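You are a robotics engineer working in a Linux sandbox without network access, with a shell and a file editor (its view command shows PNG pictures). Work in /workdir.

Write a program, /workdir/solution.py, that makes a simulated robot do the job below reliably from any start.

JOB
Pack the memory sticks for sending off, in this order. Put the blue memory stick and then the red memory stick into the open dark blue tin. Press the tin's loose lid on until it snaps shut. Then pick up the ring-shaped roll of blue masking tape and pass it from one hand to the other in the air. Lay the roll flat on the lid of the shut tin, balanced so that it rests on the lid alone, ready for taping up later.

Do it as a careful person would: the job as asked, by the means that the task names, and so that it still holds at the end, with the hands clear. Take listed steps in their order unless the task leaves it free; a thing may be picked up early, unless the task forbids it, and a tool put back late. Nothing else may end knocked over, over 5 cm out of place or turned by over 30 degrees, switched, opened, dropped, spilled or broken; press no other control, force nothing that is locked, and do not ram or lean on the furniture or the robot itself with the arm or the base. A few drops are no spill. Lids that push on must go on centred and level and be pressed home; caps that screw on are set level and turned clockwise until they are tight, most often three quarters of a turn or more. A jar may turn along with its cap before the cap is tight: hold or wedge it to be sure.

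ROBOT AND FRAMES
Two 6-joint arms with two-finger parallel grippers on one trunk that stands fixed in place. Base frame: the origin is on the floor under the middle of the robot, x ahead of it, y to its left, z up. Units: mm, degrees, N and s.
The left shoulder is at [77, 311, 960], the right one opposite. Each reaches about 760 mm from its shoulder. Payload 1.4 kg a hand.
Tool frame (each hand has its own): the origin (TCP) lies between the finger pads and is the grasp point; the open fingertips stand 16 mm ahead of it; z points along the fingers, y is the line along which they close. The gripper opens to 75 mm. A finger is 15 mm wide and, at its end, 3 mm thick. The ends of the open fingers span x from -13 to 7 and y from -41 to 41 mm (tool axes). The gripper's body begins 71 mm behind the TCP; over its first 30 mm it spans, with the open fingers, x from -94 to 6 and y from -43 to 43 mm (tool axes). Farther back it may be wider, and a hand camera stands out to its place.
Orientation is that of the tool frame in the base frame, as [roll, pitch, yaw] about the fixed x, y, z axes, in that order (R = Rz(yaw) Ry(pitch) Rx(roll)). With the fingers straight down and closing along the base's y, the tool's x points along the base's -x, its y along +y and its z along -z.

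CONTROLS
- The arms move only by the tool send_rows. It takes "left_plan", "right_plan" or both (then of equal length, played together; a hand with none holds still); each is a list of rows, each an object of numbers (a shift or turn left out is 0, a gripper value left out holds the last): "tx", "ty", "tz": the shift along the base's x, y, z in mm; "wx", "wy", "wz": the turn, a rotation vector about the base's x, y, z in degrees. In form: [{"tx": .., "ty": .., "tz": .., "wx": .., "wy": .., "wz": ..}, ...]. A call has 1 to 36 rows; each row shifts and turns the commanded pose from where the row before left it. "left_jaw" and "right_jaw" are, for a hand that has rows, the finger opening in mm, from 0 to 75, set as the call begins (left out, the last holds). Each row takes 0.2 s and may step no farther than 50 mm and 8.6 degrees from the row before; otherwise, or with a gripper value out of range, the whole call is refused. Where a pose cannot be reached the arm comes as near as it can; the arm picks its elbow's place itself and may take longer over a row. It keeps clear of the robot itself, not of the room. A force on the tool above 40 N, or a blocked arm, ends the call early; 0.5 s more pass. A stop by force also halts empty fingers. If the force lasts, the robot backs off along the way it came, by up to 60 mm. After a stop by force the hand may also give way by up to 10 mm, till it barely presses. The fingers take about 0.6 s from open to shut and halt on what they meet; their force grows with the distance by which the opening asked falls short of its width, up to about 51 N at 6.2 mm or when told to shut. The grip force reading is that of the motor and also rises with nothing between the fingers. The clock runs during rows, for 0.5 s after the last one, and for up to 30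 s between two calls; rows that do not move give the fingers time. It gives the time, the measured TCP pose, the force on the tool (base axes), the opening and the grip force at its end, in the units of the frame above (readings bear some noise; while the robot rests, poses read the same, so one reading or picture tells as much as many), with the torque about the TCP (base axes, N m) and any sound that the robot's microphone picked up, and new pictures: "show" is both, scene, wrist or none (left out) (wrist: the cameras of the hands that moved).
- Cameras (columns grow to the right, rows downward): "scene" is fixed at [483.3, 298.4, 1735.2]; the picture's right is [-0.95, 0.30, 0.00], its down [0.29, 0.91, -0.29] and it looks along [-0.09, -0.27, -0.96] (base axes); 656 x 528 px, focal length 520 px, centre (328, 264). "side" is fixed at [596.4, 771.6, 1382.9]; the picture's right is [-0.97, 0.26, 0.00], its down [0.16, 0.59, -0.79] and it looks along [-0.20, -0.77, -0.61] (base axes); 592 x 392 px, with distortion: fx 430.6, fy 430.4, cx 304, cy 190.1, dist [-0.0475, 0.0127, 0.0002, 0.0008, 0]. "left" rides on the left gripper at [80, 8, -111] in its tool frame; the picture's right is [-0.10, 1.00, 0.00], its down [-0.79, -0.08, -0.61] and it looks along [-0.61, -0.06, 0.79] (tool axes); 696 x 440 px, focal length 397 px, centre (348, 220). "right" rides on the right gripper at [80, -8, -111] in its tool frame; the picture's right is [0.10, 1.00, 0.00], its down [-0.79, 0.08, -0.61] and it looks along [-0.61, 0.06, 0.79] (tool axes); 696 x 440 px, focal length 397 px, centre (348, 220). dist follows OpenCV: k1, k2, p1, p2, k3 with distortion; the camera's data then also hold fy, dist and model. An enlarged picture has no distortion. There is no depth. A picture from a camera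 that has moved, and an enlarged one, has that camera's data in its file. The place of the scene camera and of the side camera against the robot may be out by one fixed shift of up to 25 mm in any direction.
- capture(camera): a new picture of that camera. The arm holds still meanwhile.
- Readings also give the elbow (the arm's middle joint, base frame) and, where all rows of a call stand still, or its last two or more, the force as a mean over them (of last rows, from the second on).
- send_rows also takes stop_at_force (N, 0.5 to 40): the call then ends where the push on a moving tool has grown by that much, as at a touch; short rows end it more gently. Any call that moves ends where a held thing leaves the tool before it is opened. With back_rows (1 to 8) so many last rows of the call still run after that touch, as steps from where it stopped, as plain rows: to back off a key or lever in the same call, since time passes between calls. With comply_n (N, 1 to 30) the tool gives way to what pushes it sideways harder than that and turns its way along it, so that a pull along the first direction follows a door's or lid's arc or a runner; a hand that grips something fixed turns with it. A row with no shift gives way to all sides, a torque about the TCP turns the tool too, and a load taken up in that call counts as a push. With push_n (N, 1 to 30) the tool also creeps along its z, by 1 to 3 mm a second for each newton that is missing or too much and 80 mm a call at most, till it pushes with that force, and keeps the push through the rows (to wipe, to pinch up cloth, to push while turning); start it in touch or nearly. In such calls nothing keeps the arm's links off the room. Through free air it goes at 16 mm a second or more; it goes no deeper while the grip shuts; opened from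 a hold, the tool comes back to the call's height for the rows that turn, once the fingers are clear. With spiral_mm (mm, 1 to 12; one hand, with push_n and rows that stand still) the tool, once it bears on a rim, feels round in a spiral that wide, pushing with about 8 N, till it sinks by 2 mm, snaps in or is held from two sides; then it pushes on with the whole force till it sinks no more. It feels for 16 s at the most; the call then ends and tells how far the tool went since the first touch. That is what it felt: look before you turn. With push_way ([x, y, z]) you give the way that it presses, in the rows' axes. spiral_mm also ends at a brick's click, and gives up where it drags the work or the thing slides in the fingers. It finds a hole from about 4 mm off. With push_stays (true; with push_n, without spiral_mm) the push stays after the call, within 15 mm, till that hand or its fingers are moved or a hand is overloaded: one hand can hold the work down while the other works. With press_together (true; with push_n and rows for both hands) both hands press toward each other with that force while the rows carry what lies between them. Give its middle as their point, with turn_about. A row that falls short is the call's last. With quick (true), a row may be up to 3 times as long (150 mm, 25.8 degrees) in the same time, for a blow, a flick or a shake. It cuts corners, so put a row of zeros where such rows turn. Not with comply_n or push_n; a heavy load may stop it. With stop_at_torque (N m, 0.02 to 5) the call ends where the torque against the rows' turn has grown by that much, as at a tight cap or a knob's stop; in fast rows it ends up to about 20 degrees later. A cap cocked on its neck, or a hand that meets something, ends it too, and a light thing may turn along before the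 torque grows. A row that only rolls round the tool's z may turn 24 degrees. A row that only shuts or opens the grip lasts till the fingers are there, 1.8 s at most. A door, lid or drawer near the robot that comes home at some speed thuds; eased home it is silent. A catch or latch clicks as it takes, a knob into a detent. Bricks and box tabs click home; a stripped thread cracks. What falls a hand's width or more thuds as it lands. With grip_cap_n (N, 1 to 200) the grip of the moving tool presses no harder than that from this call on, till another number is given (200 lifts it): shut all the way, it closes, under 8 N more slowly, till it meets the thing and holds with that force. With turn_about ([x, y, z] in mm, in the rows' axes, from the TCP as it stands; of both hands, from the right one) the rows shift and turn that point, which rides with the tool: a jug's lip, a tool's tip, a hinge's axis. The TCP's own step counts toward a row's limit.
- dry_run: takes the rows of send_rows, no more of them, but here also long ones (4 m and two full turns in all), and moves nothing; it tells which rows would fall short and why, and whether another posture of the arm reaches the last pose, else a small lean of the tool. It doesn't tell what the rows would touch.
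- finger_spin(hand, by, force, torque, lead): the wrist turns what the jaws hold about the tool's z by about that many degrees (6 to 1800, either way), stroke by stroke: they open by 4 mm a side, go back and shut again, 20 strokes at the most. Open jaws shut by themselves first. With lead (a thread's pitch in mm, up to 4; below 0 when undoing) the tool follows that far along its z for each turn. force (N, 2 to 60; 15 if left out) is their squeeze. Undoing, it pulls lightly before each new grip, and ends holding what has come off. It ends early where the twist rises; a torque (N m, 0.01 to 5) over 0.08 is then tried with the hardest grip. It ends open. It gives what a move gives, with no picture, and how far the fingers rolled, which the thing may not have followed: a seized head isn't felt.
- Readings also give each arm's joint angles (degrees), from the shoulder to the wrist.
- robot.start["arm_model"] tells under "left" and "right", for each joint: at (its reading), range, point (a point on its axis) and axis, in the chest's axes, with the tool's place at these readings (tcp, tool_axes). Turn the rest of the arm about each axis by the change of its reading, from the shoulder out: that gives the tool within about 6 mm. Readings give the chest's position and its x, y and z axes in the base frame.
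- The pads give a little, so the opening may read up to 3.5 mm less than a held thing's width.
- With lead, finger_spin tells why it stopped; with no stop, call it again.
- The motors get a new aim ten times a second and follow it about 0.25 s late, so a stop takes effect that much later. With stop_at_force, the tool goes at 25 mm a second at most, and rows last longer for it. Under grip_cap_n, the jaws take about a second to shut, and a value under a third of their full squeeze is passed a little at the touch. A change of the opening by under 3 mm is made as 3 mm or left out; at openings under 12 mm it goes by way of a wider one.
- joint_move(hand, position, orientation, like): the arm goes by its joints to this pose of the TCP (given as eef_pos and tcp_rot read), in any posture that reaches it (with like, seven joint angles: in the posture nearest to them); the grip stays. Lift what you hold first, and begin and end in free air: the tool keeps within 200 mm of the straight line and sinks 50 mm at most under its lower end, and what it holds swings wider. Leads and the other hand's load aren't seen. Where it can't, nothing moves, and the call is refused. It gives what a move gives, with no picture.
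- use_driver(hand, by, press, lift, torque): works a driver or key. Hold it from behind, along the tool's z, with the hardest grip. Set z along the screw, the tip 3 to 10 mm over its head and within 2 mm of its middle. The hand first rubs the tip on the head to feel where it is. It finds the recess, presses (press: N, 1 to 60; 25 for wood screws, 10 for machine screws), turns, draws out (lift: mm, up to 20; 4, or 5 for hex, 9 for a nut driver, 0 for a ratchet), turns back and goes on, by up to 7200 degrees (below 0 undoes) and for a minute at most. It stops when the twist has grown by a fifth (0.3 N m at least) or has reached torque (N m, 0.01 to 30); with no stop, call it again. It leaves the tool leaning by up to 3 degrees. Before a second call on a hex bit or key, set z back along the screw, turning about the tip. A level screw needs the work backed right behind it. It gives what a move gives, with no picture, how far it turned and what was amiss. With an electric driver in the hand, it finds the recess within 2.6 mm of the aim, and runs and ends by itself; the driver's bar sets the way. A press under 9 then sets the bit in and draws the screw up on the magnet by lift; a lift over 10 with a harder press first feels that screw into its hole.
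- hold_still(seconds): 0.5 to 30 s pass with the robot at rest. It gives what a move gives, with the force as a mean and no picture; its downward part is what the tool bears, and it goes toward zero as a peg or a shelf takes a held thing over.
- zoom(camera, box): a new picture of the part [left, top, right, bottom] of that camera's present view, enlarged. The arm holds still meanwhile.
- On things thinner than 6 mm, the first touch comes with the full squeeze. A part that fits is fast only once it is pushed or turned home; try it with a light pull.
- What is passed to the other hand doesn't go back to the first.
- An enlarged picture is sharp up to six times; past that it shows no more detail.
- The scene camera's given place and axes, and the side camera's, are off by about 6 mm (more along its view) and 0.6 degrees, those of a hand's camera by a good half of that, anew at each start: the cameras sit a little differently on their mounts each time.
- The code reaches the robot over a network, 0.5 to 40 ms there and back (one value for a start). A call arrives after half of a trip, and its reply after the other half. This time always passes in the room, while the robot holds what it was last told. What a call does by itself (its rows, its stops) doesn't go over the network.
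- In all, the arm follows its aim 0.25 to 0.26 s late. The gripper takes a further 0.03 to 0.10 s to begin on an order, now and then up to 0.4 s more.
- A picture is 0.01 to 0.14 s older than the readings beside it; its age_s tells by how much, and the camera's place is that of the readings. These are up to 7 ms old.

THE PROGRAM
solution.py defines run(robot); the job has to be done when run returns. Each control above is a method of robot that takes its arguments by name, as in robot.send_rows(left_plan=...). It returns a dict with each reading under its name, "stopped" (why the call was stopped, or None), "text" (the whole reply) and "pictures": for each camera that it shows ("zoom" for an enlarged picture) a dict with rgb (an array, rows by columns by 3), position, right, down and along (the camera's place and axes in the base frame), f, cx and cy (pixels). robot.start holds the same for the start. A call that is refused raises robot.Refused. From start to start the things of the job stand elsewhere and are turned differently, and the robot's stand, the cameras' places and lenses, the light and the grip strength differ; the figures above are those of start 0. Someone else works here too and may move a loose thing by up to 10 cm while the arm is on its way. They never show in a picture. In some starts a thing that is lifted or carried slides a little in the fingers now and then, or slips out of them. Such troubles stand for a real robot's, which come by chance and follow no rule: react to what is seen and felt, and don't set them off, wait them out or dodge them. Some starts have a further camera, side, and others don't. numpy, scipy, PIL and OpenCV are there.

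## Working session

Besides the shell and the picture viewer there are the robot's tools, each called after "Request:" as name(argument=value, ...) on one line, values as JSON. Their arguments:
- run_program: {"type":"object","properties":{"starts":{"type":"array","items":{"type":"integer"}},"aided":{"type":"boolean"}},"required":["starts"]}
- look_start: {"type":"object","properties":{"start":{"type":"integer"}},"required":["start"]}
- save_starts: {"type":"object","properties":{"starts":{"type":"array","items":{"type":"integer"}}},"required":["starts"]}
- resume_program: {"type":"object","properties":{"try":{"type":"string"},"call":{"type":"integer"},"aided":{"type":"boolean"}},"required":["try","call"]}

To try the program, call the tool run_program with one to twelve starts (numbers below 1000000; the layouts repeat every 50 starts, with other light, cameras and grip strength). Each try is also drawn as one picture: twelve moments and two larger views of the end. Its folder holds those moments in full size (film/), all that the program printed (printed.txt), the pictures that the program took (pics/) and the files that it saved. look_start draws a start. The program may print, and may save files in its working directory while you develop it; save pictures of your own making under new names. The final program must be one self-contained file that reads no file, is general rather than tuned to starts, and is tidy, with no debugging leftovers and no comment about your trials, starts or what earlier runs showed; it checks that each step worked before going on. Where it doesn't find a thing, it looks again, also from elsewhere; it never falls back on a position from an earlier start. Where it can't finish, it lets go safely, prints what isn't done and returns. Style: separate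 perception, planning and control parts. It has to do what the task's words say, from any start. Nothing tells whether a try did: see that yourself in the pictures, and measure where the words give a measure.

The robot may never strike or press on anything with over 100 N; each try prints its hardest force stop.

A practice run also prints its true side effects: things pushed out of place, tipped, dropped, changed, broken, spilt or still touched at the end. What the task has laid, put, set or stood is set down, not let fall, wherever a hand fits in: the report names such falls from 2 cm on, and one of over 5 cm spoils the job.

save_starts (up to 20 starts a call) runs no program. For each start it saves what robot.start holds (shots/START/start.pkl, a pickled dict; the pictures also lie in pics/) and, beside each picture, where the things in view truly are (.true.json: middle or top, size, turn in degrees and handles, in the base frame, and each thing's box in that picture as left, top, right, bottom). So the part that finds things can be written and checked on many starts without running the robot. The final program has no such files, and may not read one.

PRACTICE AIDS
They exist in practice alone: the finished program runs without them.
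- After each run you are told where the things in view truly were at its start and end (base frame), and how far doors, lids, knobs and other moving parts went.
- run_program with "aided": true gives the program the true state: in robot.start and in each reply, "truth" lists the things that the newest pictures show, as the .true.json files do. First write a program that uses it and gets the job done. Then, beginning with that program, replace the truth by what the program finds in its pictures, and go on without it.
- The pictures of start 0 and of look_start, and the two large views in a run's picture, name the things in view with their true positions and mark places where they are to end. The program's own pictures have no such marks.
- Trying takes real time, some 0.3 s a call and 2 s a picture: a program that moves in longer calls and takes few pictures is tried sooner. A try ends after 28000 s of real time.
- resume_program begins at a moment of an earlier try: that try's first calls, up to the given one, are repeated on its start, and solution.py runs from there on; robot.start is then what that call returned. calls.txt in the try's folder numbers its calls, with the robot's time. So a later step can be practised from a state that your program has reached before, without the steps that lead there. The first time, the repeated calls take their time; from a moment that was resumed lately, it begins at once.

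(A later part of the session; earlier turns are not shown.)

```bash
cd /workdir && cat src/p4_eyes.py src/p6_arm.py
```

```text
# ======================================================================================
# Perception: looking
# ======================================================================================

WORK_AREA = ((220, 780), (-500, 520))       # x and y range in which things are sought


class View:
    """One picture, and the measuring of things in it."""

    def __init__(self, world, camera, picture):
        self.world, self.camera, self.picture = world, camera, picture
        if camera in HANDS:
            world.note_reading(camera, picture.pose @ inverse(world.mounts[camera]))
        world.allow_for_motion()

    def cover(self, parts, margin=3):
        to_camera = inverse(self.world.camera(self.camera))
        return self.picture.cover([carry(to_camera, part) for part in parts], margin)

    def robot_parts(self):
        world, parts = self.world, []
        joint = box(*[(-45, 45)] * 3)
        for hand in HANDS:
            tool = world.tool(hand)
            parts += [carry(tool, part) for part in gripper_parts(world.openings[hand])]
            if hand != self.camera:
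                wrist = carry(tool, world.kinematics[hand].wrist)
                parts += [carry(tool, CAMERA_BOX), np.vstack([joint + wrist, joint + wrist + (0, 0, 70),
                                                              joint + world.elbows[hand]])]
        return parts

    def hidden(self, name):
        """Mask of where the robot or another thing would hide this thing."""
        world = self.world
        eye, to_thing = world.camera(self.camera)[:3, 3], inverse(world.frame(name))

        def distance(thing):
            return length(carry(world.frame(thing), (0, 0, SHAPES[thing].size[2])) - eye)

        def hides(other):
            if world.moves_with(name, other) or other in STICKS and world.bearer(other) == "tin":
                return False
            return world.bearer(other) in (*HANDS, name) or distance(other) < distance(name)

        parts = [part for part in self.robot_parts() if carry(to_thing, part)[:, 2].max() > SHAPES[name].size[2]]
        mask = self.cover(parts + [carry(world.frame(other), piece) for other in world.anchors if hides(other)
                                   for piece in SHAPES[other].pieces or [SHAPES[other].body]])
        if name in STICKS and world.bearer(name) == "tin":
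            mask |= cv2.dilate(1 - self.cover([carry(world.frame("tin"), TIN_MOUTH)], 0), np.ones((5, 5), np.uint8))
        return mask

    def shows(self, name):
        """The share of a thing that should be in plain sight."""
        points = carry(self.world.view_of(name, self.camera)(None), SHAPES[name].body)
        return (self.picture.shows(self.picture.project(points), self.hidden(name)) & (points[:, 2] > 30)).mean()

    def measure_fingers(self):
        """Learns from the fingertips where the camera sits on the hand."""
        world, picture = self.world, self.picture

        def view_at(state):
            return inverse(world.mount(self.camera, state))

        expected, covariance = world.expect(view_at)
        fit = fit_lines(picture, lambda view: finger_lines(picture, world.openings[self.camera], view),
                        np.zeros(picture.rgb.shape[:2], np.uint8), expected, expected, covariance,
                        min(8 * np.sqrt(np.trace(covariance[:3, :3])), 24))
        if fit.support > 0.7:
            world.absorb(view_at, fit)
        return fit.support > 0.7

    def unclaimed(self, name, frame):
        """A function that tells which places, given in a frame, aren't known to be another thing's."""
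        world = self.world
        others = [(inverse(frame) @ world.frame(other))[:3, 3] for other in world.anchors
                  if other != name and name not in STICKS]
        return lambda x, y: np.all([np.hypot(x - a, y - b) > 25 for a, b, level in others if abs(level) < 3]
                                   + [np.isfinite(x)], axis=0)

    def candidates(self, name, count):
        """The best rough matches of a thing all over the desk."""
        top = TopView(self.picture, self.world.camera(self.camera), self.cover(self.robot_parts()),
                      WORK_AREA, self.world.desk() + SHAPES[name].size[2], 2.0)
        return top.search(name, self.unclaimed(name, self.world.frame("desk")), count)

    def sight(self, name, radius):
        """The best rough match of a thing in its own plane, within radius of where it is believed to be."""
        world, shape = self.world, SHAPES[name]
        frame, half = world.frame(name), radius + shape.size[0] / 2 + 20
        top = TopView(self.picture, inverse(frame) @ world.camera(self.camera), self.hidden(name),
                      [(-half, half)] * 2, shape.size[2], 1.0 if half < 120 else 1.5)
        unclaimed = self.unclaimed(name, frame)
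        best, = top.search(name, lambda x, y: (np.hypot(x, y) < radius) & unclaimed(x, y),
                           on_desk=world.bearer(name) == "desk")
        yaw = wrap(yaw_of(best.frame), shape.period) if shape.period else 0
        return Sighting(frame @ flat_pose(*best.frame[:3, 3], yaw), best.score)

    def expect(self, name, freedom=np.zeros(6)):
        """A thing's pose in the camera's frame and its covariance, given some more freedom on its bearer."""
        world = self.world
        expected, covariance = world.expect(world.view_of(name, self.camera))
        axes = np.kron(np.eye(2), world.view_of(world.bearer(name), self.camera)(None)[:3, :3]) * freedom
        return expected, covariance + axes @ axes.T

    def fit(self, name, start=None, freedom=np.zeros(6)):
        """Fits a thing's lines, beginning where it is believed to be or at another pose."""
        picture = self.picture
        expected, covariance = self.expect(name, freedom)
        doubt = np.sqrt(np.trace(covariance[:3, :3])) + np.radians(np.sqrt(np.trace(covariance[3:, 3:]))) * 30
        if start is not None:
            expected, doubt = inverse(self.world.camera(self.camera)) @ start, 2.0
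        reach = min(2 * doubt, 7) * picture.focal[0] / max(expected[2, 3], 50)
        return fit_lines(picture, lambda view: thing_lines(picture, name, view), self.hidden(name),
                         expected, expected, covariance, reach)

    def measure(self, name, radius=0):
        """Measures a thing where it is believed to be or, failing that, within radius; tells if it was there."""
        world = self.world
        freedom = SLIPPED if world.bearer(name) in HANDS else ROUGH
        at_rest, moved = self.expect(name), self.expect(name, freedom)

        def credit(fit):
            return (fit.count >= 20) * (fit.support - np.clip((world.surprise(fit, *moved) - 4) / 15, 0, 0.2))

        fits = [self.fit(name)]
        if radius and (credit(fits[0]) < 0.95 or world.surprise(fits[0], *at_rest) > 4):
            sighting = self.sight(name, radius)
            start = sighting.frame if sighting.score > 0.25 else world.frame(name)
            fits += [self.fit(name, None, freedom), self.fit(name, start, freedom)]
            for shift in ((6, 0, 0), (-6, 0, 0), (0, 6, 0), (0, -6, 0)):
                if max(map(credit, fits)) < 0.95:
                    fits.append(self.fit(name, start @ pose(shift), freedom))
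        best = max(fits, key=credit)
        askew = world.surprise(best, *moved) > 7
        if credit(best) < 0.6 or askew and "tin" in name:
            return False
        if world.surprise(best, *at_rest) > 5:
            world.loosen(name, freedom + 3 * LOOSE * askew)
        world.absorb(world.view_of(name, self.camera), best)
        return True


class Eyes:
    """Takes pictures and keeps the world's estimate up to date."""

    LIKELY, CERTAIN = 0.98, 1.3     # quality of a match: its lines' support plus half its colours' score

    def __init__(self, robot, world):
        self.robot, self.world = robot, world

    def view(self, camera):
        return View(self.world, camera, Picture(self.robot.capture(camera=camera)["pictures"][camera]))

    def enlarge(self, view, frame, radius):
        """A closer view of what lies within radius of a pose."""
        picture = view.picture
        point = carry(inverse(self.world.camera(view.camera)), frame[:3, 3])
        size = np.array([picture.width, picture.height])
        half = np.clip(radius * picture.focal[0] / point[2] / picture.height, 1 / 12, 0.5) * size
        middle = np.clip(picture.project(point), half, size - half)
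        corners = np.r_[middle - half, middle + half].round().astype(int).tolist()
        reply = self.robot.zoom(camera=view.camera, box=corners)
        return View(self.world, view.camera, Picture(reply["pictures"]["zoom"], picture.wood))

    def find(self, name, view, guesses=()):
        """Seeks a thing all over the desk, and near guesses (pose, bearer); tells if it was found."""
        world, matches = self.world, []
        places = [(sighting.frame, "desk", 12) for sighting in view.candidates(name, 4) if sighting.score > 0.25]
        for frame, bearer, radius in places + [(*guess, 35) for guess in guesses]:
            world.put(name, frame, bearer, ROUGH)
            close = self.enlarge(view, frame, SHAPES[name].size[0] / 2 + radius + 18)
            sighting = close.sight(name, radius)
            fit = close.fit(name, sighting.frame)
            matches.append((fit.support + sighting.score / 2, sighting.frame, bearer, fit))
            if matches[-1][0] > self.CERTAIN:
                break
        quality, frame, bearer, fit = max(matches, key=lambda match: match[0], default=[0] * 4)
        if quality < self.LIKELY:
            world.forget(name)
            return False
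        world.put(name, frame, bearer, ROUGH)
        world.absorb(world.view_of(name, view.camera), fit)
        return True

    def free_desk(self, view):
        """A function that tells which points lie over desk that has none but the known things on it."""
        world, maps = self.world, view.picture.maps
        known = view.cover([carry(world.frame(name), SHAPES[name].body) for name in world.anchors], 4)
        taken = ((maps["wood"] < 0.5) | (maps["light"] < -0.9)) & (known == 0)

        def is_free(points):
            points = np.c_[points[:, :2], np.full(len(points), world.desk())]
            return view.picture.shows(view.picture.project(carry(inverse(world.camera(view.camera)), points)), taken)

        return is_free


# ======================================================================================
# Control: one arm
# ======================================================================================

class Arm:
    """Brings a hand to true poses, making up for the readings' errors and the joints' friction."""

    FRICTION = np.array([0.21, 0.7, 0.35, 0.27, 0.3, 0.27])     # degrees by which a joint trails
    STIFFNESS = np.radians([80, 80, 80, 10, 10, 10])            # N m for each degree

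    def __init__(self, robot, world, hand):
        self.robot, self.world, self.hand = robot, world, hand
        self.kinematics = world.kinematics[hand]
        self.command = world.readings[hand]     # where the tool would be read without friction
        self.sounds = ""                        # all that was heard since this was last emptied
        self.reply = None

    @property
    def tool(self):
        return self.world.tool(self.hand)

    @property
    def opening(self):
        return self.world.openings[self.hand]

    def send(self, commands, opening=None, **options):
        """Plays a list of commanded poses, and tells whether it got to the end."""
        steps = []
        for command in commands:
            way = difference(command, self.command)
            for left in range(int(max(length(way[:3]) / 48, length(way[3:]) / 8.3)) + 1, 0, -1):
                steps.append(np.round(difference(command, self.command) / left, 1))
                self.command = nudged(self.command, steps[-1])
        for first in range(0, len(steps), 36):
            rows = [dict(zip(("tx", "ty", "tz", "wx", "wy", "wz"), step.tolist())) for step in steps[first:first + 36]]
            if opening is not None:
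                options[f"{self.hand}_jaw"] = float(opening)
            try:
                self.reply = self.robot.send_rows(**{f"{self.hand}_plan": rows}, **options)
            except self.robot.Refused as refusal:
                self.command = self.world.readings[self.hand]
                raise StepFailed(f"a move was refused: {refusal}") from refusal
            self.world.note(self.reply)
            self.sounds += str(self.reply.get("heard", ""))
            if self.reply["stopped"] or "out of reach" in self.reply["text"]:
                self.command = self.world.readings[self.hand]
                return False
        return True

    def joints_for(self, goal):
        joints = self.world.joints_for(self.hand, goal)
        if joints is None or self.kinematics.room(joints) < 0:
            raise StepFailed(f"the {self.hand} arm cannot reach {np.round(goal[:3, 3])}")
        return joints

    def path_to(self, goal, pace):
        """Commands that lead the joints evenly to a true pose, each ahead by its friction."""
        now, forward = self.world.joints[self.hand], self.kinematics.forward
        way = self.joints_for(goal) - now
        lead = np.sign(way) * self.FRICTION * (np.abs(way) > 0.25 * self.FRICTION)
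        samples = [forward(now + part * way) for part in np.linspace(0, 1, 11)]
        steps = np.array([difference(after, before) for before, after in zip(samples, samples[1:])])
        count = 15 * max(np.linalg.norm(steps[:, :3], axis=1).max() / pace,
                         np.linalg.norm(steps[:, 3:], axis=1).max() / 8)
        parts = np.linspace(0, 1, int(count) + 3)
        parts = parts * parts * (3 - 2 * parts)
        points, errors = bulk(self.world, self.hand, self.opening), self.world.joint_errors(self.hand)
        lowest = np.array([carry(forward(now + errors + part * way), points)[:, 2].min() for part in parts])
        commands = []
        for part, dip in zip(parts, (1 - parts) * lowest[0] + parts * lowest[-1] - lowest):
            command = forward(now + lead + part * way)
            lifted = raised(command, max(dip, 0))
            commands.append(lifted if self.kinematics.slack(lifted) > 0 else command)
        return commands

    def move(self, goal, pace=35, opening=None):
        if not self.send(self.path_to(goal, pace), opening):
            raise StepFailed(f"the {self.hand} arm was stopped: {self.reply['stopped'] or 'out of reach'}")

    def push_down(self, force):
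        """Winds the joints up so that the fingertips, which must be in touch, push straight down."""
        joints, forward = self.world.joints[self.hand], self.kinematics.forward
        true = joints + self.world.joint_errors(self.hand)
        rises = np.array([(forward(true + 0.1 * unit) - forward(true))[2] @ (*TIP, 1) for unit in np.eye(6)])
        lead = -force * rises / np.radians(0.1) / 1000 / self.STIFFNESS
        return self.send([forward(joints + lead + np.clip(lead, -self.FRICTION, self.FRICTION))] * 2)

    def set_jaw(self, opening, **options):
        self.send([self.command] * 4, opening, **options)
```

```bash
cd /workdir && cat src/p5_plan.py
```

```text
# ======================================================================================
# Planning: grips and goals
# ======================================================================================

CARRY_HEIGHT = 45.0         # of the lowest part of a hand or its load over the desk, on the way
SIDES = {"left": 1, "right": -1}        # each hand takes the roll's wall on its own side


@dataclass
class Grip:
    tool: np.ndarray        # in the thing's frame
    width: float            # of what lies between the fingers
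    opening: float          # before they shut
    force: float
    cost: float
    pitch: float
    hands: tuple = HANDS


@dataclass
class Transfer:
    """A hand takes a thing and brings it to goal, a pose in the bearer's frame, or hands it on to another."""
    name: str
    hand: str
    grip: Grip
    bearer: str
    goal: np.ndarray
    merit: float = 0.0
    then: "Transfer" = None


def touching(point, heading, pitch):
    """The tool with the lowest edge of its fingertips at point's height."""
    tool = tool_pose(point + turn((0, 0, heading)) @ (5 * np.sin(np.radians(pitch)), 0, 0), heading, pitch)
    return raised(tool, point[2] - carry(tool, finger_end(1, 0))[:, 2].min())


def make_grips():
    def grip(point, heading, pitch, width, opening, cost=0.0, force=20.0, hands=HANDS):
        return Grip(touching(point, heading, pitch), width, opening, force, cost + abs(pitch - 15) / 10, pitch, hands)

    product, pitches = itertools.product, (-10, 0, 10, 17, 24, 30, 36)
    stick = [grip((0, 0, 0), heading, pitch, 56, opening, (72 - opening) / 2)
             for heading, pitch, opening in product((90, -90), pitches, (72, 64))]
    stick += [grip((6, 0, 0), heading, pitch, 18, 40, 5) for heading, pitch in product((0, 180), pitches)]
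    lid = [grip((x, 0, 0), heading, pitch, 61, opening, abs(x) / 8 + (OPEN - opening) / 2)
           for x, heading, pitch, opening in product((0, -20, 20), (0, 180), pitches, (OPEN, 68))]
    tin = [grip((x, 0, 7), heading, pitch, 60, OPEN, abs(x) / 8)
           for x, heading, pitch in product((0, -20, 20), (0, 180), pitches)]
    roll = [grip(turn((0, 0, angle)) @ (47, 0, 8), angle - 90 * SIDES[hand], pitch, 18, 46, force=35, hands=(hand,))
            for angle, hand, pitch in product(range(0, 360, 15), HANDS, (5, 12, 20, 28, 35))]
    return {"blue stick": stick, "red stick": stick, "lid": lid, "tin": tin, "shut tin": tin, "roll": roll}


GRIPS = make_grips()
BEARERS = {"blue stick": "tin", "red stick": "tin", "lid": "tin", "roll": "shut tin"}      # in the job's order
GOALS = {   # where each thing belongs, in its bearer's frame; the sticks lie side by side
    **{name: [flat_pose(0, y, TIN_FLOOR, yaw) for y in (-12, 12) for yaw in (0, 180)] for name in STICKS},
    "lid": [flat_pose(0, 0, 18, yaw) for yaw in (0, 180)],
    "roll": [flat_pose(0, 0, 20, yaw) for yaw in range(0, 360, 15)],
}


def release_opening(name, grip):
    """Inside the tin there is little room to open the fingers."""
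    return grip.width + 7 if name in STICKS else grip.opening


@functools.lru_cache(None)
def gripper_points(opening):
    """Points all over the gripper and its camera, in the tool frame."""
    blocks = [share * part[:, None] + (1 - share) * part for part in (*gripper_parts(opening), CAMERA_BOX)
              for share in (0.12, 0.25, 0.38, 0.5)]
    return np.unique(np.vstack([block.reshape(-1, 3) for block in blocks]).round(), axis=0)


def bulk(world, hand, opening):
    """Points of a hand and its load, in the tool frame."""
    load = world.load(hand)
    parts = [carry(world.on_bearer(load), SHAPES[load].body)] if load else []
    return np.vstack([gripper_points(round(opening)), *parts])


def clearance(points, layout):
    """The least distance from points to the things of a layout; below 0 if they reach into one."""
    least = 99.0
    points = points[points[:, 2] < points[:, 2].min() + 70]
    for name, frame in layout.items():
        shape = SHAPES[name]
        x, y, z = carry(inverse(frame), points).T
        aside, above = outside_by(x, y, *shape.size[:2], shape.radius), z - shape.size[2]
        if shape.wall:
            aside = np.maximum(aside, -aside - shape.wall)
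        apart = np.where(np.minimum(aside, above) > 0, np.hypot(aside, above), np.maximum(aside, above))
        least = min(least, apart.min())
    return least


def without(layout, *names):
    return {name: frame for name, frame in layout.items() if name not in names}


# ======================================================================================
# Planning: what to move where
# ======================================================================================

class Planner:
    """Chooses hands, grips and places. A layout gives the poses of the things that are not in a hand."""

    TIGHT, EASY, AMPLE = 2.0, 7.0, 12.0         # slack of the joints
    WRISTS_APART = 155.0                        # the robot keeps its wrists from coming much nearer

    def __init__(self, world):
        self.world = world
        self.is_free = lambda points: np.ones(len(points), bool)
        self.taker = None                       # the hand that the roll has been passed to

    def layout(self):
        world = self.world
        return {name: world.frame(name) for name in world.anchors
                if not any(world.moves_with(name, hand) for hand in HANDS)}

    def ease(self, hand, tool):
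        """The slack that an arm has at a pose and on the way down to it."""
        slack = self.world.slack(hand, tool)
        return slack if slack < 0 else min(slack, self.world.slack(hand, raised(tool, 30)))

    def holds(self, name, layout, hands=HANDS):
        """The ways to take a thing, as transfers without a goal, best first."""
        found, others = [], without(layout, name)
        for hand, grip in itertools.product(hands, GRIPS[name]):
            tool = layout[name] @ grip.tool
            ease = self.ease(hand, tool) if hand in grip.hands else 0
            if ease >= self.TIGHT:
                points = carry(tool, gripper_points(grip.opening))
                room = clearance(points, others)
                if room > 1.5:
                    clutter = 1 - self.is_free(points[points[:, 2] < points[:, 2].min() + 25]).mean()
                    merit = min(ease, 16) / 2 + min(room, 8) - grip.cost - 10 * clutter
                    found.append(Transfer(name, hand, grip, None, None, merit))
        return sorted(found, key=lambda hold: -hold.merit)

    def complete(self, holds, layout, bearer, goals, margin):
        """The best transfer that begins with one of these holds and ends at one of the goals, or None."""
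        base, best = layout[bearer] if bearer in layout else self.world.frame(bearer), None
        for hold, goal in itertools.product(holds, goals):
            if best and hold.merit + 13 <= best.merit:
                break
            tool = base @ goal @ hold.grip.tool
            ease = self.ease(hold.hand, tool)
            if ease >= margin:
                others = without(layout, *[name for name in layout if self.world.moves_with(name, hold.name)])
                inside = STICKS if hold.name not in STICKS and bearer != "desk" else ()
                room = min(clearance(carry(tool, gripper_points(release_opening(hold.name, hold.grip))), others),
                           clearance(carry(base @ goal, SHAPES[hold.name].body), without(others, bearer, *inside)))
                merit = hold.merit + min(ease, 16) / 2 + min(room, 5)
                if room > 1 and (best is None or merit > best.merit):
                    best = replace(hold, bearer=bearer, goal=goal, merit=merit)
        return best

    def passing(self, layout, margin):
        """The best way for one hand to take up the roll and for the other to lay it down, or None.

        Hands that differ in pitch have more room side by side.
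        """
        options = []
        for giver, taker in (HANDS, HANDS[::-1]):
            takes = self.holds("roll", layout, [giver])
            grips = {grip.pitch: grip for grip in GRIPS["roll"] if takes and taker in grip.hands}
            lays = [self.complete([Transfer("roll", taker, grip, None, None, -grip.cost)], layout,
                                  BEARERS["roll"], GOALS["roll"], margin) for grip in grips.values()]
            options += [replace(take, then=lay, merit=take.merit + lay.merit + abs(take.grip.pitch - lay.grip.pitch) / 4)
                        for take in takes for lay in lays if lay]
        return max(options, key=lambda option: option.merit, default=None)

    def in_turn(self, names, layout, margin):
        """The first of the transfers that bring these things where they belong, or None if any fails."""
        layout, plans = dict(layout), []
        for name in names:
            if name == "roll" and "tin" in layout:
                layout = {**without(layout, "tin", "lid", *STICKS), "shut tin": layout["tin"]}
            if name == "roll" and not self.taker:
                plans.append(self.passing(layout, margin))
            else:
                holds = self.holds(name, layout, [self.taker] if name == "roll" else HANDS)
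                plans.append(self.complete(holds, layout, BEARERS[name], GOALS[name], margin))
            if plans[-1] is None:
                return None
            layout[name] = layout[BEARERS[name]] @ (plans[-1].then or plans[-1]).goal
        return plans[0]

    def spots(self, name, near):
        """Free places for a thing in the desk's frame, those first that differ least from a pose."""
        world, shape = self.world, SHAPES[name]
        others = {other: frame for other, frame in self.layout().items() if not world.moves_with(other, name)}
        outline = rounded_solid(shape.size[0] + 30, shape.size[1] + 30, shape.radius + 15,
                                [(inset, 0) for inset in (0, 10, 20)], 6)
        shifts, turns = range(-200, 201, 20), range(-80, 81, 20) if shape.period else range(-180, 180, 45)
        for x, y, yaw in sorted(itertools.product(shifts, shifts, turns),
                                key=lambda move: np.hypot(*move[:2]) / 50 + abs(move[2]) / 35):
            spot = flat_pose(near[0, 3] + x, near[1, 3] + y, 0, yaw_of(near) + yaw)
            points = carry(world.frame("desk") @ spot, outline)
            if self.is_free(points).mean() > 0.98 and clearance(points, others) > 3:
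                yield spot

    def make_room(self, moved, names):
        """A transfer of one thing across the desk after which all of these things can be dealt with, or None."""
        world, layout = self.world, self.layout()
        holds = self.holds(moved, layout, [self.taker] if moved == "roll" and self.taker else HANDS)[:20]
        for spot in itertools.islice(self.spots(moved, layout[moved]), 600 if holds else 0):
            move = world.frame("desk") @ spot @ inverse(layout[moved])
            after = {name: move @ frame if world.moves_with(name, moved) else frame for name, frame in layout.items()}
            plan = self.complete(holds, layout, "desk", [spot], self.EASY)
            if plan and self.in_turn(names, after, self.AMPLE):
                return plan
        return None

    def next_transfer(self, names):
        """What to move next so as to get these things where they belong."""
        layout, first = self.layout(), names[:1]
        names = first + [name for name in names[1:] if name in layout and self.holds(name, without(layout, "tin"))]
        plan = (self.in_turn(names, layout, self.EASY) or self.make_room(BEARERS[names[0]], names)
                or self.in_turn(first, layout, self.TIGHT))
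        for moved in sorted(layout, key=lambda name: (name != BEARERS[names[0]], name != names[0])):
            plan = plan or self.make_room(moved, first)
        if plan is None:
            raise StepFailed(f"no way was found to move the {names[0]}")
        return plan

    def as_held(self, plan):
        """A transfer with its grip as it has turned out; a stick that has rolled a little will fall flat by itself."""
        held = self.world.on_bearer(plan.name)
        if plan.name in STICKS:
            held[:3, :3] = plan.grip.tool[:3, :3].T
        return replace(plan, grip=replace(plan.grip, tool=inverse(held)))

    def end_of(self, plan):
        """The tool's pose at the end of a transfer under way."""
        return self.world.frame(plan.bearer) @ plan.goal @ self.as_held(plan).grip.tool

    def taking(self, plan, lean):
        """The taker's grip in the roll's frame: across from the giver, and leaning away from it."""
        def bearing(tool):
            x, y, _ = carry(tool, TIP)
            return turn((0, 0, np.degrees(np.arctan2(y, x))))

        grip, pivot = plan.then.grip.tool, pose((47, 0, 16))
        across = bearing(self.as_held(plan).grip.tool) @ turn((0, 0, 180))
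        return (pose(rotation=across) @ pivot @ pose(rotation=turn((0, lean, 0))) @ inverse(pivot)
                @ pose(rotation=bearing(grip).T) @ grip)

    def meeting(self, plan, least_lean):
        """Where the giver holds the roll out, level and low between the arms, and how far the taker leans."""
        world, hands = self.world, (plan.hand, plan.then.hand)
        giving = self.as_held(plan).grip.tool
        x, y, _ = carry(giving, TIP)
        middle = np.mean([arm.base for arm in world.kinematics.values()], axis=0) + (0, 0, world.desk() + CARRY_HEIGHT)
        for ahead, lean in itertools.product(range(420, 299, -20), least_lean + np.arange(0, 16, 3)):
            ring = flat_pose(*middle + (ahead, 0, 0), 90 * SIDES[plan.hand] - np.degrees(np.arctan2(y, x)))
            tools = ring @ giving, ring @ self.taking(plan, lean)
            if min(map(world.slack, hands, tools)) > self.EASY:
                if length(np.subtract(*map(world.wrist_as_read, hands, tools))) > self.WRISTS_APART:
                    return tools[0], lean
        raise StepFailed("no place was found to pass the roll")

    def set_aside(self, plan, near):
        """A transfer of a held thing to a free place on the desk."""
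        for spot in self.spots(plan.name, near):
            aside = self.complete([self.as_held(plan)], self.layout(), "desk", [spot], self.EASY)
            if aside:
                return aside
        raise StepFailed(f"no place was found for the {plan.name}")

    # Poses on the way

    def parked(self, hand):
        base = self.world.kinematics[hand].base
        offset = np.array([180, 160 * np.sign(base[1]), self.world.desk() + 195])
        return tool_pose(base + offset, np.degrees(np.arctan2(offset[1], offset[0])), 0)

    def sweep(self, hand):
        """Poses from which a hand's camera overlooks its half of the desk."""
        base = self.world.kinematics[hand].base
        return [tool_pose(np.array([base[0] + 270, base[1] * share, self.world.desk() + 180]), 0, -10)
                for share in (0.95, 0.3)]

    def within_reach(self, hand, tool):
        """A pose in free air, leaned and shifted as little as will let the arm get there."""
        inward = (self.world.kinematics[hand].base - tool[:3, 3]) * (1, 1, 0)
        inward /= length(inward)
        for lean, shift in sorted(itertools.product(range(-16, 17, 4), range(-40, 41, 10)),
                                  key=lambda change: abs(change[0]) + abs(change[1]) / 2):
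            changed = nudged(tool, np.r_[shift * inward, lean * np.cross((0, 0, 1), inward)])
            if self.world.slack(hand, changed) > 1:
                return changed
        return tool

    def viewpoint(self, hand, name):
        """The steepest easy pose from which an empty hand has a good look at a thing."""
        over = carry(self.world.frame(name), (0, 0, SHAPES[name].size[2])) + (0, 0, CARRY_HEIGHT + 10)
        way = over - self.world.kinematics[hand].base
        heading = np.degrees(np.arctan2(way[1], way[0]))
        tools = [touching(over - 35 * turn((0, 0, heading))[:, 0], heading, pitch) for pitch in range(0, 41, 5)]
        return self.within_reach(hand, max(tools, key=lambda tool: min(self.ease(hand, tool), self.AMPLE)))

    def nearest_hand(self, name):
        return min(HANDS, key=lambda hand: length((self.world.frame(name)[:3, 3] - self.world.kinematics[hand].base)[:2]))

    def over(self, hand, tool):
        """The tool raised to where the hand and its load pass over everything."""
        points = carry(tool, bulk(self.world, hand, OPEN))
        floor = self.world.desk() + CARRY_HEIGHT
        height = max(floor - points[:, 2].min(), self.hover_height(hand, tool, OPEN) + 5)
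        return self.within_reach(hand, raised(tool, height))

    def hover_height(self, hand, tool, opening):
        """How far over a pose the hand and its load have room to settle."""
        points, layout = carry(tool, bulk(self.world, hand, opening)), self.layout()
        return next((height for height in range(14, 60, 3) if clearance(points + (0, 0, height), layout) > 12), 60)

    def run_up(self, hand, tool):
        """A small level offset from which every joint that matters comes to a pose without turning back."""
        outward = (tool[:3, 3] - self.world.kinematics[hand].base) * (1, 1, 0)
        return (3 * np.cross((0, 0, SIDES[hand]), outward) - 4 * outward) / length(outward)

    def beside(self, hand, name, tool):
        """A pose near the tool's goal from which the camera looks past the load at what will bear it."""
        tool = self.over(hand, tool)
        across = tool[:3, 1] * (1, 1, 0)
        back = np.cross((0, 0, 1), across)
        offset = self.world.on_bearer(name)[1, 3]
        if name in STICKS:
            return self.within_reach(hand, shifted(tool, 35 * back + (0, 0, 10)))
        sides = [np.sign(offset)] if abs(offset) > 20 else [1, -1]
        views = [shifted(tool, (offset + 85 * side) * across + way * back) for side in sides for way in (45, 75)]
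        return self.within_reach(hand, max(views, key=lambda view: min(self.world.slack(hand, view), self.AMPLE)))
```

```bash
cd /workdir && cat src/p7_job.py; cat exp/dev2.py; cat bd.sh bf.sh o.sh rp.py
```

```text
# ======================================================================================
# Control: handling things
# ======================================================================================

class Worker:
    """Looks at, picks, places, presses and passes things, and checks each move."""

    OVERSHOOT = 3.0         # by which a hand aims below what it is to touch

    def __init__(self, robot):
        self.world = World(robot.start)
        self.eyes = Eyes(robot, self.world)
        self.planner = Planner(self.world)
        self.arms = {hand: Arm(robot, self.world, hand) for hand in HANDS}
        self.holding = None         # the transfer under way and where its thing was taken from
        self.least_lean = 10        # of the taker's hand away from the giver's

    def park(self, *hands):
        for hand in hands:
            goal = self.planner.parked(hand)
            if length(difference(goal, self.arms[hand].tool)[:3]) > 40:
                self.arms[hand].move(goal, pace=45)

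    def take_turn(self, hand):
        self.park(*[other for other in HANDS if other != hand])
        return self.arms[hand]

    def overviews(self):
        """Views of the desk, the handiest first."""
        self.park(*HANDS)
        for camera in self.world.fixed_cameras:
            yield self.eyes.view(camera)
        for hand in HANDS:
            for viewpoint in self.planner.sweep(hand):
                self.take_turn(hand).move(viewpoint)
                yield self.eyes.view(hand)

    def look(self, arm):
        """Takes a picture with a hand's camera and measures the hand's load or its fingers."""
        view, load = self.eyes.view(arm.hand), self.world.load(arm.hand)
        if load:
            view.measure(load, 15)
        else:
            view.measure_fingers()
        return view

    def confirm(self, view, name):
        """Measures a thing, which may have been moved; fails if it isn't anywhere near."""
        if not view.measure(name, 120):
            self.world.forget(name)
            raise StepFailed(f"the {name} is not where it was")
        return view

    def inspect(self, hand, name):
        arm = self.take_turn(hand)
        arm.move(self.planner.viewpoint(hand, name), opening=OPEN)
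        return self.confirm(self.look(arm), name)

    def come_down(self, arm, goal, name, opening, blind=False):
        """Lowers a hand to goal(), which follows from a last look at a thing from close by.

        Unless it may go blind, it stays up and returns False if the thing doesn't show.
        """
        planner, hand = self.planner, arm.hand
        aside = planner.run_up(hand, goal())
        for _ in range(3):
            offset = aside + (0, 0, planner.hover_height(hand, goal(), opening))
            arm.move(planner.over(hand, shifted(goal(), 2 * aside)), opening=None if self.world.load(hand) else opening)
            arm.move(planner.within_reach(hand, shifted(goal(), offset)), pace=12)
            view = self.look(arm)
            if name != "desk" and not view.measure(name, 12) and not blind:
                return False
            miss = difference(shifted(goal(), offset), arm.tool)
            if length(miss[:2]) < 3.5 and length(miss[3:]) < 3:
                break
        arm.move(raised(goal(), -self.OVERSHOOT), pace=5)
        if arm.tool[2, 3] > goal()[2, 3] + 5:
            raise StepFailed(f"the {hand} hand met something on its way down")
        return True

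    def rise(self, arm):
        goal = self.planner.over(arm.hand, arm.tool)
        if goal[2, 3] > arm.tool[2, 3] + 5 and arm.tool[2, 3] < self.world.desk() + 150:
            arm.move(goal, pace=15)

    def draw_back(self, arm):
        """Takes an empty hand out of the roll and away from the other hand."""
        clear = arm.tool @ pose((0, 0, -60))
        for goal in (clear, shifted(clear, (0, 70 * SIDES[arm.hand], 0))):
            arm.move(self.planner.within_reach(arm.hand, goal), pace=15)
        self.park(arm.hand)

    def grasp(self, arm, name, grip):
        arm.set_jaw(0, grip_cap_n=grip.force)
        if not -4.5 < arm.opening - grip.width < 8:
            arm.set_jaw(grip.opening)
            raise StepFailed(f"the {arm.hand} hand did not get hold of the {name}")

    def pick(self, plan):
        world, arm, name, grip = self.world, self.arms[plan.hand], plan.name, plan.grip
        origin = world.frame(name)
        if not self.come_down(arm, lambda: world.frame(name) @ grip.tool, name, grip.opening):
            raise StepFailed(f"the {name} is not under the hand")
        self.grasp(arm, name, grip)
        held = inverse(arm.tool) @ world.frame(name)
        held[1, 3] = inverse(grip.tool)[1, 3]       # the fingers have centred it
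        world.put(name, arm.tool @ held, arm.hand, LOOSE)
        self.holding = plan, origin
        self.rise(arm)
        self.look(arm)

    def aim(self, plan):
        """Looks past a held thing at its bearer, and gives the transfer to the best goal there."""
        world, planner, arm, name = self.world, self.planner, self.arms[plan.hand], plan.name
        arm.move(planner.beside(plan.hand, name, planner.end_of(plan)))
        view = self.confirm(self.look(arm), plan.bearer)
        for stick in STICKS:
            if name in STICKS and world.bearer(stick) == "tin":
                world.loosen(stick, NUDGED)
                view.measure(stick, 30)
        plan = planner.complete([planner.as_held(plan)], planner.layout(), plan.bearer, GOALS[name], planner.TIGHT)
        if plan is None:
            raise StepFailed(f"the {name} cannot be put in its place as it is held")
        return plan

    def lower(self, plan, blind=False):
        return self.come_down(self.arms[plan.hand], lambda: self.planner.end_of(plan), plan.bearer,
                              release_opening(plan.name, plan.grip), blind)

    def bring(self, plan):
        """Lowers a held thing onto its bearer, and gives the transfer as it was done."""
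        for last_try in (False, False, True):
            plan = plan if plan.bearer == "desk" else self.aim(plan)
            if self.lower(plan, blind=last_try):
                break
        return plan

    def release(self, plan):
        world, arm = self.world, self.arms[plan.hand]
        landed, level = world.frame(plan.name), (world.frame(plan.bearer) @ plan.goal)[2, 3]
        arm.set_jaw(release_opening(plan.name, plan.grip))
        world.put(plan.name, flat_pose(*landed[:2, 3], level, yaw_of(landed)), plan.bearer,
                  LOOSE if plan.bearer == "shut tin" else NUDGED)
        self.rise(arm)

    def press_on(self, plan):
        """Sets the lid on the tin and, still holding it, presses harder and harder till it is heard to snap."""
        world, arm = self.world, self.arms[plan.hand]
        arm.sounds = ""
        plan = self.bring(plan)
        for tolerance in np.linspace(1.5, 2.5, 9):
            if length((world.frame("lid") - world.frame("tin"))[:2, 3]) < tolerance:
                for force in (6, 12, 17, 21):
                    if "snap" in arm.sounds or not arm.push_down(force):
                        break
                arm.push_down(1)
            if "snap" in arm.sounds:
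                return plan
            world.loosen("tin", NUDGED)
            world.loosen("lid", SLIPPED / 3)
            self.rise(arm)
            if not self.lower(plan):
                plan = self.bring(plan)
        raise StepFailed("the lid did not snap")

    def take_over(self, taker, plan, lean):
        """Closes the taker's fingers on the wall of the roll that the giver holds out."""
        def goal(way):
            return self.world.frame("roll") @ self.planner.taking(plan, lean) @ pose((0, 0, -way))

        for way in (55, 32, 32):
            taker.move(self.planner.within_reach(taker.hand, goal(way)), pace=25, opening=plan.then.grip.opening)
            if not self.look(taker).measure("roll", 30):
                raise StepFailed("the roll is not to be seen from the other hand")
        taker.move(goal(0), pace=7)
        self.grasp(taker, "roll", plan.then.grip)

    def hand_over(self, plan):
        """Passes the roll in the air, the same face up: the giver lets go only when the taker has hold of it."""
        world, planner = self.world, self.planner
        giver, taker = self.arms[plan.hand], self.arms[plan.then.hand]
        giving, lean = planner.meeting(plan, self.least_lean)
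        giver.move(giving)
        self.look(giver)
        waiting = world.frame("roll") @ planner.taking(plan, lean) @ pose((0, 0, -55))
        taker.move(planner.within_reach(taker.hand, shifted(waiting, (0, 60 * SIDES[taker.hand], 0))))
        try:
            self.take_over(taker, plan, lean)
        except StepFailed:
            self.least_lean = min(self.least_lean + 4, 20)
            self.draw_back(taker)
            raise
        giver.set_jaw(60)
        world.put("roll", taker.tool @ inverse(plan.then.grip.tool), taker.hand, 2 * LOOSE)
        self.holding, planner.taker = (plan.then, self.holding[1]), taker.hand
        self.draw_back(giver)
        self.look(taker)

    def put_down(self, arm):
        """Sets a hand's load on a free spot or, if that fails, on whatever is below it."""
        world, load = self.world, self.world.load(arm.hand)
        try:
            self.rise(arm)
            self.look(arm)
            self.release(self.bring(self.planner.set_aside(*self.holding)))
        except StepFailed:
            lowest = carry(arm.tool, bulk(world, arm.hand, arm.opening))[:, 2].min()
            arm.send(arm.path_to(raised(arm.tool, world.desk() - lowest), 8), stop_at_force=12)
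            arm.set_jaw(OPEN)
            world.forget(load)
            raise

    def free_hands(self):
        """After a failure: draws the empty hands back and sets down what is still held."""
        world = self.world
        for arm in self.arms.values():
            if world.load(arm.hand) and arm.opening < self.holding[0].grip.width - 8:
                world.forget(world.load(arm.hand))
            if world.load(arm.hand):
                self.put_down(arm)
            self.rise(arm)
            self.park(arm.hand)


# ======================================================================================
# The job
# ======================================================================================

class Job:
    """Takes the steps in their order, and takes a step anew from what is then seen if it fails."""

    STEPS = {"blue stick": "putting the blue memory stick into the tin",
             "red stick": "putting the red memory stick into the tin",
             "lid": "pressing the lid shut",
             "roll": "passing the roll over and laying it on the lid"}

    def __init__(self, robot):
        self.worker = Worker(robot)
        self.world, self.planner = self.worker.world, self.worker.planner
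        self.done = set()
        self.last_hand = None

    def to_do(self):
        self.done -= {name for name in self.done if self.world.bearer(name) == "desk"}
        return [name for name in self.STEPS if name not in self.done]

    def locate(self, needed):
        """Seeks whatever has been lost track of, from one view after another till the needed things are found."""
        world, eyes = self.world, self.worker.eyes
        names = ("shut tin", "roll") if "lid" in self.done else ("roll", "tin", "lid", *STICKS)
        for view in self.worker.overviews():
            for name in names:
                if name not in world.anchors:
                    bearer = BEARERS.get(name)
                    handled = self.last_hand and bearer in world.anchors
                    guesses = [(raised(world.frame(bearer), GOALS[name][0][2, 3]), bearer)] if handled else []
                    eyes.find(name, view, guesses)
            if view.camera == "scene":
                self.planner.is_free = eyes.free_desk(view)
            if all(name in world.anchors for name in needed):
                return
        raise StepFailed("not found: " + ", ".join(name for name in needed if name not in world.anchors))

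    def check(self, name):
        """Looks whether a thing lies in or on its bearer as it should; if not, it counts as lying about."""
        world, worker = self.world, self.worker
        view = worker.inspect(self.planner.nearest_hand(name), "tin" if name in STICKS else name)
        if name == "roll":
            view.measure("shut tin")
        elif name in STICKS and not view.measure(name, 30):
            world.forget(name)
            self.locate([name])
        frame = world.on_bearer(name)
        x, y, z = carry(frame, SHAPES[name].body).T
        inside = outside_by(x, y, 88, 53, 9.5).max() < 3 and z.max() < 17
        balanced = length(frame[:2, 3]) < 8 and tilt_of(frame) < 5
        if world.bearer(name) == "desk" or not (name in STICKS and inside or name == "roll" and balanced):
            world.put(name, world.frame(name), "desk", LOOSE)
            raise StepFailed(f"the {name} does not sit as it should")
        self.done.add(name)

    def carry_out(self, plan):
        world, worker = self.world, self.worker
        worker.pick(plan)
        if plan.then:
            worker.hand_over(plan)
            plan = plan.then
        self.last_hand = plan.hand
        if plan.name == "lid" and plan.bearer == "tin":
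            plan = worker.press_on(plan)
            self.done.add("lid")
            worker.release(plan)
            lid = world.frame("lid")
            world.forget("tin")
            world.put("shut tin", flat_pose(*lid[:2, 3], world.desk(), yaw_of(lid)), "desk", ROUGH)
        else:
            worker.release(worker.bring(plan))

    def advance(self):
        """Does what is due next."""
        world, worker, names = self.world, self.worker, self.to_do()
        needed = [names[0], BEARERS[names[0]]]
        if any(name not in world.anchors for name in needed):
            self.locate(needed)
        elif self.last_hand is None:
            self.last_hand = self.planner.nearest_hand("tin")
            worker.inspect(self.last_hand, "tin")
        elif world.bearer(names[0]) != "desk":
            self.check(names[0])
        else:
            plan = self.planner.next_transfer(names)
            planned_at = world.frame(plan.name)
            worker.inspect(plan.hand, plan.name)
            if length(difference(world.frame(plan.name), planned_at)) < 12:
                self.carry_out(plan)

    @staticmethod
    def attempt(action, *arguments):
        try:
            action(*arguments)
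        except StepFailed as trouble:
            print(f"Trouble: {trouble}.")
            return False
        return True

    def run(self):
        failures = 0
        for _ in range(80):
            if not self.to_do() or failures > 10:
                break
            if not self.attempt(self.advance):
                failures += 1
                any(self.attempt(self.worker.free_hands) for _ in range(3))
        for hand in HANDS:
            self.attempt(self.worker.park, hand)
        for name in self.to_do():
            print(f"Not done: {self.STEPS[name]}.")


def run(robot):
    Job(robot).run()


import pickle, sys, time, traceback
np.set_printoptions(precision=1,suppress=True,linewidth=170)
class Spy:
    def __init__(s,robot):
        s.r=robot; s.start=robot.start; s.Refused=robot.Refused; s.log=[dict(robot.start,call='start')]; s.truth={}; s.n=0; s.see(robot.start); s.clock=0
    def see(s,rep):
        for t in rep.get('truth') or []:
            k={'tin':'tin','tin lid':'lid','masking tape':'roll'}.get(t['name'])
            if k: s.truth[k]=t
        st=[t for t in rep.get('truth') or [] if t['name']=='memory stick']
        if st: s.truth['sticks']=st
    def __getattr__(s,name):
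        f=getattr(s.r,name)
        def g(**kw):
            rep=f(**kw); s.n+=1; s.log.append({k:v for k,v in dict(rep,call=name,args=kw).items() if k!='pictures'}); s.see(rep); s.clock=rep.get('clock',s.clock)
            if 'pictures' in rep and rep['pictures']: s.last_pictures=rep['pictures']
            extra=[l for l in rep['text'].split('\n') if not l.startswith(('left_','right_','clock','chest','left joints','right joints'))] if name!='capture' and name!='zoom' else []
            if extra: print('   #',s.n,' / '.join(extra)[:400])
            return rep
        return g
def desc(F): return f"{F[:3,3]} yaw {yaw_of(F):.1f} tilt {tilt_of(F):.1f}"
SPY=None
def patch(cls,name):
    def deco(f):
        old=getattr(cls,name); setattr(cls,name,lambda self,*a,**k:f(old,self,*a,**k))
    return deco
def truth_of(name,F):
    T=SPY.truth; ts=T.get('sticks',[]) if 'stick' in name else [T[name.replace('shut tin','lid')]] if name.replace('shut tin','lid') in T else []
    if not ts: return ''
    c=carry(F,(0,0,18.5 if name=='shut tin' else SHAPES[name].size[2]/2)); t=min(ts,key=lambda t:length(c-t['centre']))
    return f" ERR {c-t['centre']} {wrap(yaw_of(F)-t['yaw']-(90 if 'stick' in name else 0),180) if name!='roll' else 0:.0f}"
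@patch(View,'fit')
def _(old,self,*a,**k):
    f=old(self,*a,**k); self.fits=getattr(self,'fits',[])+[f]; return f
@patch(View,'measure')
def _(old,self,name,radius=0):
    W=self.world; self.fits=[]; v0=W.view_of(name,self.camera)(None); sh=self.shows(name)
    snap=pickle.dumps({k:v for k,v in W.__dict__.items() if k!='kinematics'})
    ok=old(self,name,radius); d=difference(W.view_of(name,self.camera)(None),v0)
    pickle.dump((snap,self.camera,SPY.last_pictures,name,radius),open(f'm{SPY.n:03d}_{name.replace(" ","_")}.pkl','wb'))
    print(f"    {SPY.n} {self.camera[0]} {name}@{W.bearer(name)} {'ok' if ok else 'NO'} sh{sh:.1f}",' '.join(f'{f.support:.2f}/{f.count}' for f in self.fits),f"d{length(d[:3]):.1f}/{length(d[3:]):.1f}",desc(W.frame(name) if W.bearer(name)=='desk' else W.on_bearer(name)),truth_of(name,W.frame(name)))
    return ok
@patch(View,'measure_fingers')
def _(old,self):
    ok=old(self)
    if not ok: print('    ',SPY.n,'fingers NO')
    return ok
@patch(Eyes,'find')
def _(old,self,name,view,guesses=()):
    ok=old(self,name,view,guesses); print('  find',SPY.n,view.camera,name,desc(self.world.frame(name)) if ok else 'NO',self.world.bearer(name)); return ok
@patch(Planner,'next_transfer')
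def _(old,self,names):
    t=old(self,names); print(f"PLAN #{SPY.n} t={SPY.clock:.0f} {t.hand} {t.name} -> {t.bearer} {desc(t.goal) if t.bearer else ''} pitch {t.grip.pitch} open {t.grip.opening} merit {t.merit:.0f}",t.then.grip.pitch if t.then else ''); return t
@patch(Worker,'come_down')
def _(old,self,arm,goal,name,*a):
    ok=None
    try: ok=old(self,arm,goal,name,*a); return ok
    finally:
        T=SPY.truth; tr=np.subtract(T['lid']['centre'],T['tin']['centre']) if self.world.load(arm.hand)=='lid' and 'lid' in T and 'tin' in T else ''
        try: print('  down',SPY.n,ok,difference(goal(),arm.tool),'F',arm.reply[arm.hand+'_contact_force'],tr)
        except KeyError: pass
@patch(Planner,'meeting')
def _(old,self,*a):
    g,lean=old(self,*a); print('  meeting',g[:3,3],lean); return g,lean
@patch(Arm,'set_jaw')
def _(old,self,opening,**k):
    old(self,opening,**k); print('  jaw',SPY.n,self.hand,opening,'->',self.opening,'grip',self.reply[self.hand+'_gripper_force'],'F',self.reply[self.hand+'_contact_force'])
@patch(Arm,'push_down')
def _(old,self,force):
    ok=old(self,force); T=SPY.truth; print('  push',SPY.n,force,self.tool[:3,3],'F',self.reply[self.hand+'_contact_force'],*[(T[k]['centre'],T[k]['foot_top_z'][0]) for k in ('tin','lid') if k in T]); return ok
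@patch(Job,'check')
def _(old,self,name):
    print('FINISH',SPY.n,name); old(self,name)
def run(robot):
    global SPY
    real=sys.stdout; sys.stdout=open('out.txt','w'); SPY=Spy(robot); t0=time.time()
    try: main(SPY)
    except Exception: traceback.print_exc(file=sys.stdout)
    finally:
        pickle.dump(SPY.log,open('log.pkl','wb')); print('END calls',SPY.n,'clock',SPY.clock,'real',round(time.time()-t0)); sys.stdout.flush()
        print(''.join(l[:150] for l in open('out.txt') if l.startswith(('Trouble','Not done','END','Traceback'))),file=real)
def main(robot): Job(robot).run()
#!/bin/bash
# dev build: job + logging (+ optional exp file);  bf.sh = final build
cd /workdir; cat src/p[0-7]*.py exp/dev2.py ${1:+exp/$1.py} > solution.py; python3 -c "import solution"
#!/bin/bash
cd /workdir; cat src/p[0-7]*.py > solution.py; python3 -c "import solution"
#!/bin/bash
# o.sh run pattern before after : context of a pattern in the dev log
grep -v "fingers NO" runs/$1/out.txt | sed -E 's/( [01]\.[0-9]{2}\/[0-9]+){3}(( [01]\.[0-9]{2}\/[0-9]+)+)/&/; s/([01]\.[0-9]{2})\/[0-9]+ ([01]\.)/\1 \2/g; s/([01]\.[0-9]{2})\/[0-9]+ ([01]\.)/\1 \2/g; s/  +/ /g' | cut -c1-170 | grep -B${3:-8} -A${4:-0} -E "${2:-Trouble}"
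# replay a measurement: rp.py run file [radius]
import pickle,sys,glob
for f in ('p0_head','p1_shapes','p2_find','p3_world','p4_eyes','p5_plan'): exec(open(f'src/{f}.py').read())
np.set_printoptions(precision=1,suppress=True,linewidth=170)
def loadm(run,n,name):
    snap,cam,pics,name,radius=pickle.load(open(glob.glob(f'runs/{run}/m{int(n):03d}_{name}*.pkl')[0],'rb'))
    W=World(pickle.load(open(f'runs/{run}/log.pkl','rb'))[0]); W.__dict__.update(pickle.loads(snap))
    return View(W,cam,Picture(pics[cam])),name,radius
def draw(V,name,views,zoom=3):
    P=V.picture; hid=V.hidden(name); im=P.rgb.copy(); im[hid>0]*=0.6
    im=cv2.resize(im.astype(np.uint8),None,fx=zoom,fy=zoom,interpolation=cv2.INTER_CUBIC); allp=[]
    for view,col in views:
        for pts,across,kind,colour,sp in thing_lines(P,name,view):
            px=P.project(carry(view,pts)); allp.append(px)
            if not len(px): continue
            t,found=P.seek(px,across,2.5,kind,colour)
            for p,f in zip(px,found): cv2.circle(im,tuple((p*zoom).astype(int).tolist()),2 if f else 1,col if f else (255,0,255),-1)
    a=np.vstack(allp); lo=np.maximum(a.min(0)-25,0)*zoom; hi=(a.max(0)+25)*zoom
    return im[int(lo[1]):int(hi[1]),int(lo[0]):int(hi[0])]
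def sheet(ims,out='/tmp/m.png',width=1400):
    rows=[[]]; 
    for im in ims:
        if sum(i.shape[1] for i in rows[-1])+im.shape[1]>width and rows[-1]: rows.append([])
        rows[-1].append(im)
    M=np.zeros((sum(max(i.shape[0] for i in r) for r in rows),max(sum(i.shape[1] for i in r) for r in rows),3),np.uint8); y=0
    for r in rows:
        x=0
        for i in r: M[y:y+i.shape[0],x:x+i.shape[1]]=i; x+=i.shape[1]
        y+=max(i.shape[0] for i in r)
    cv2.imwrite(out,M[...,::-1])
if __name__=='__main__':
    ims=[]
    for a in sys.argv[2:]:
        run=sys.argv[1]
        if '/' in a: run,a=a.split('/')
        V,name,radius=loadm(run,*a.split(':')); W=V.world; va=W.view_of(name,V.camera); v0=va(None); f=V.fit(name)
        print(a,name,'plain',round(f.support,2),f.count,'surprise',round(W.surprise(f,*V.expect(name)),1),round(W.surprise(f,*V.expect(name,ROUGH)),1),difference(W.camera(V.camera)@f.view,W.frame(name)),'sd',np.sqrt(np.diag(W.expect(va)[1])))
        if radius:
            s=V.sight(name,radius); g=V.fit(name,s.frame,ROUGH); print('   sight',round(s.score,2),difference(s.frame,W.frame(name)),round(g.support,2),g.count,'surprise',round(W.surprise(g,*V.expect(name)),1),round(W.surprise(g,*V.expect(name,ROUGH)),1))
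        ok=V.measure(name,radius); print('   ->',ok,W.on_bearer(name)[:3,3],round(yaw_of(W.on_bearer(name))),round(tilt_of(W.on_bearer(name)),1))
        ims.append(draw(V,name,[(va(None) if ok else f.view,(0,255,0))],2))
    sheet(ims)
```

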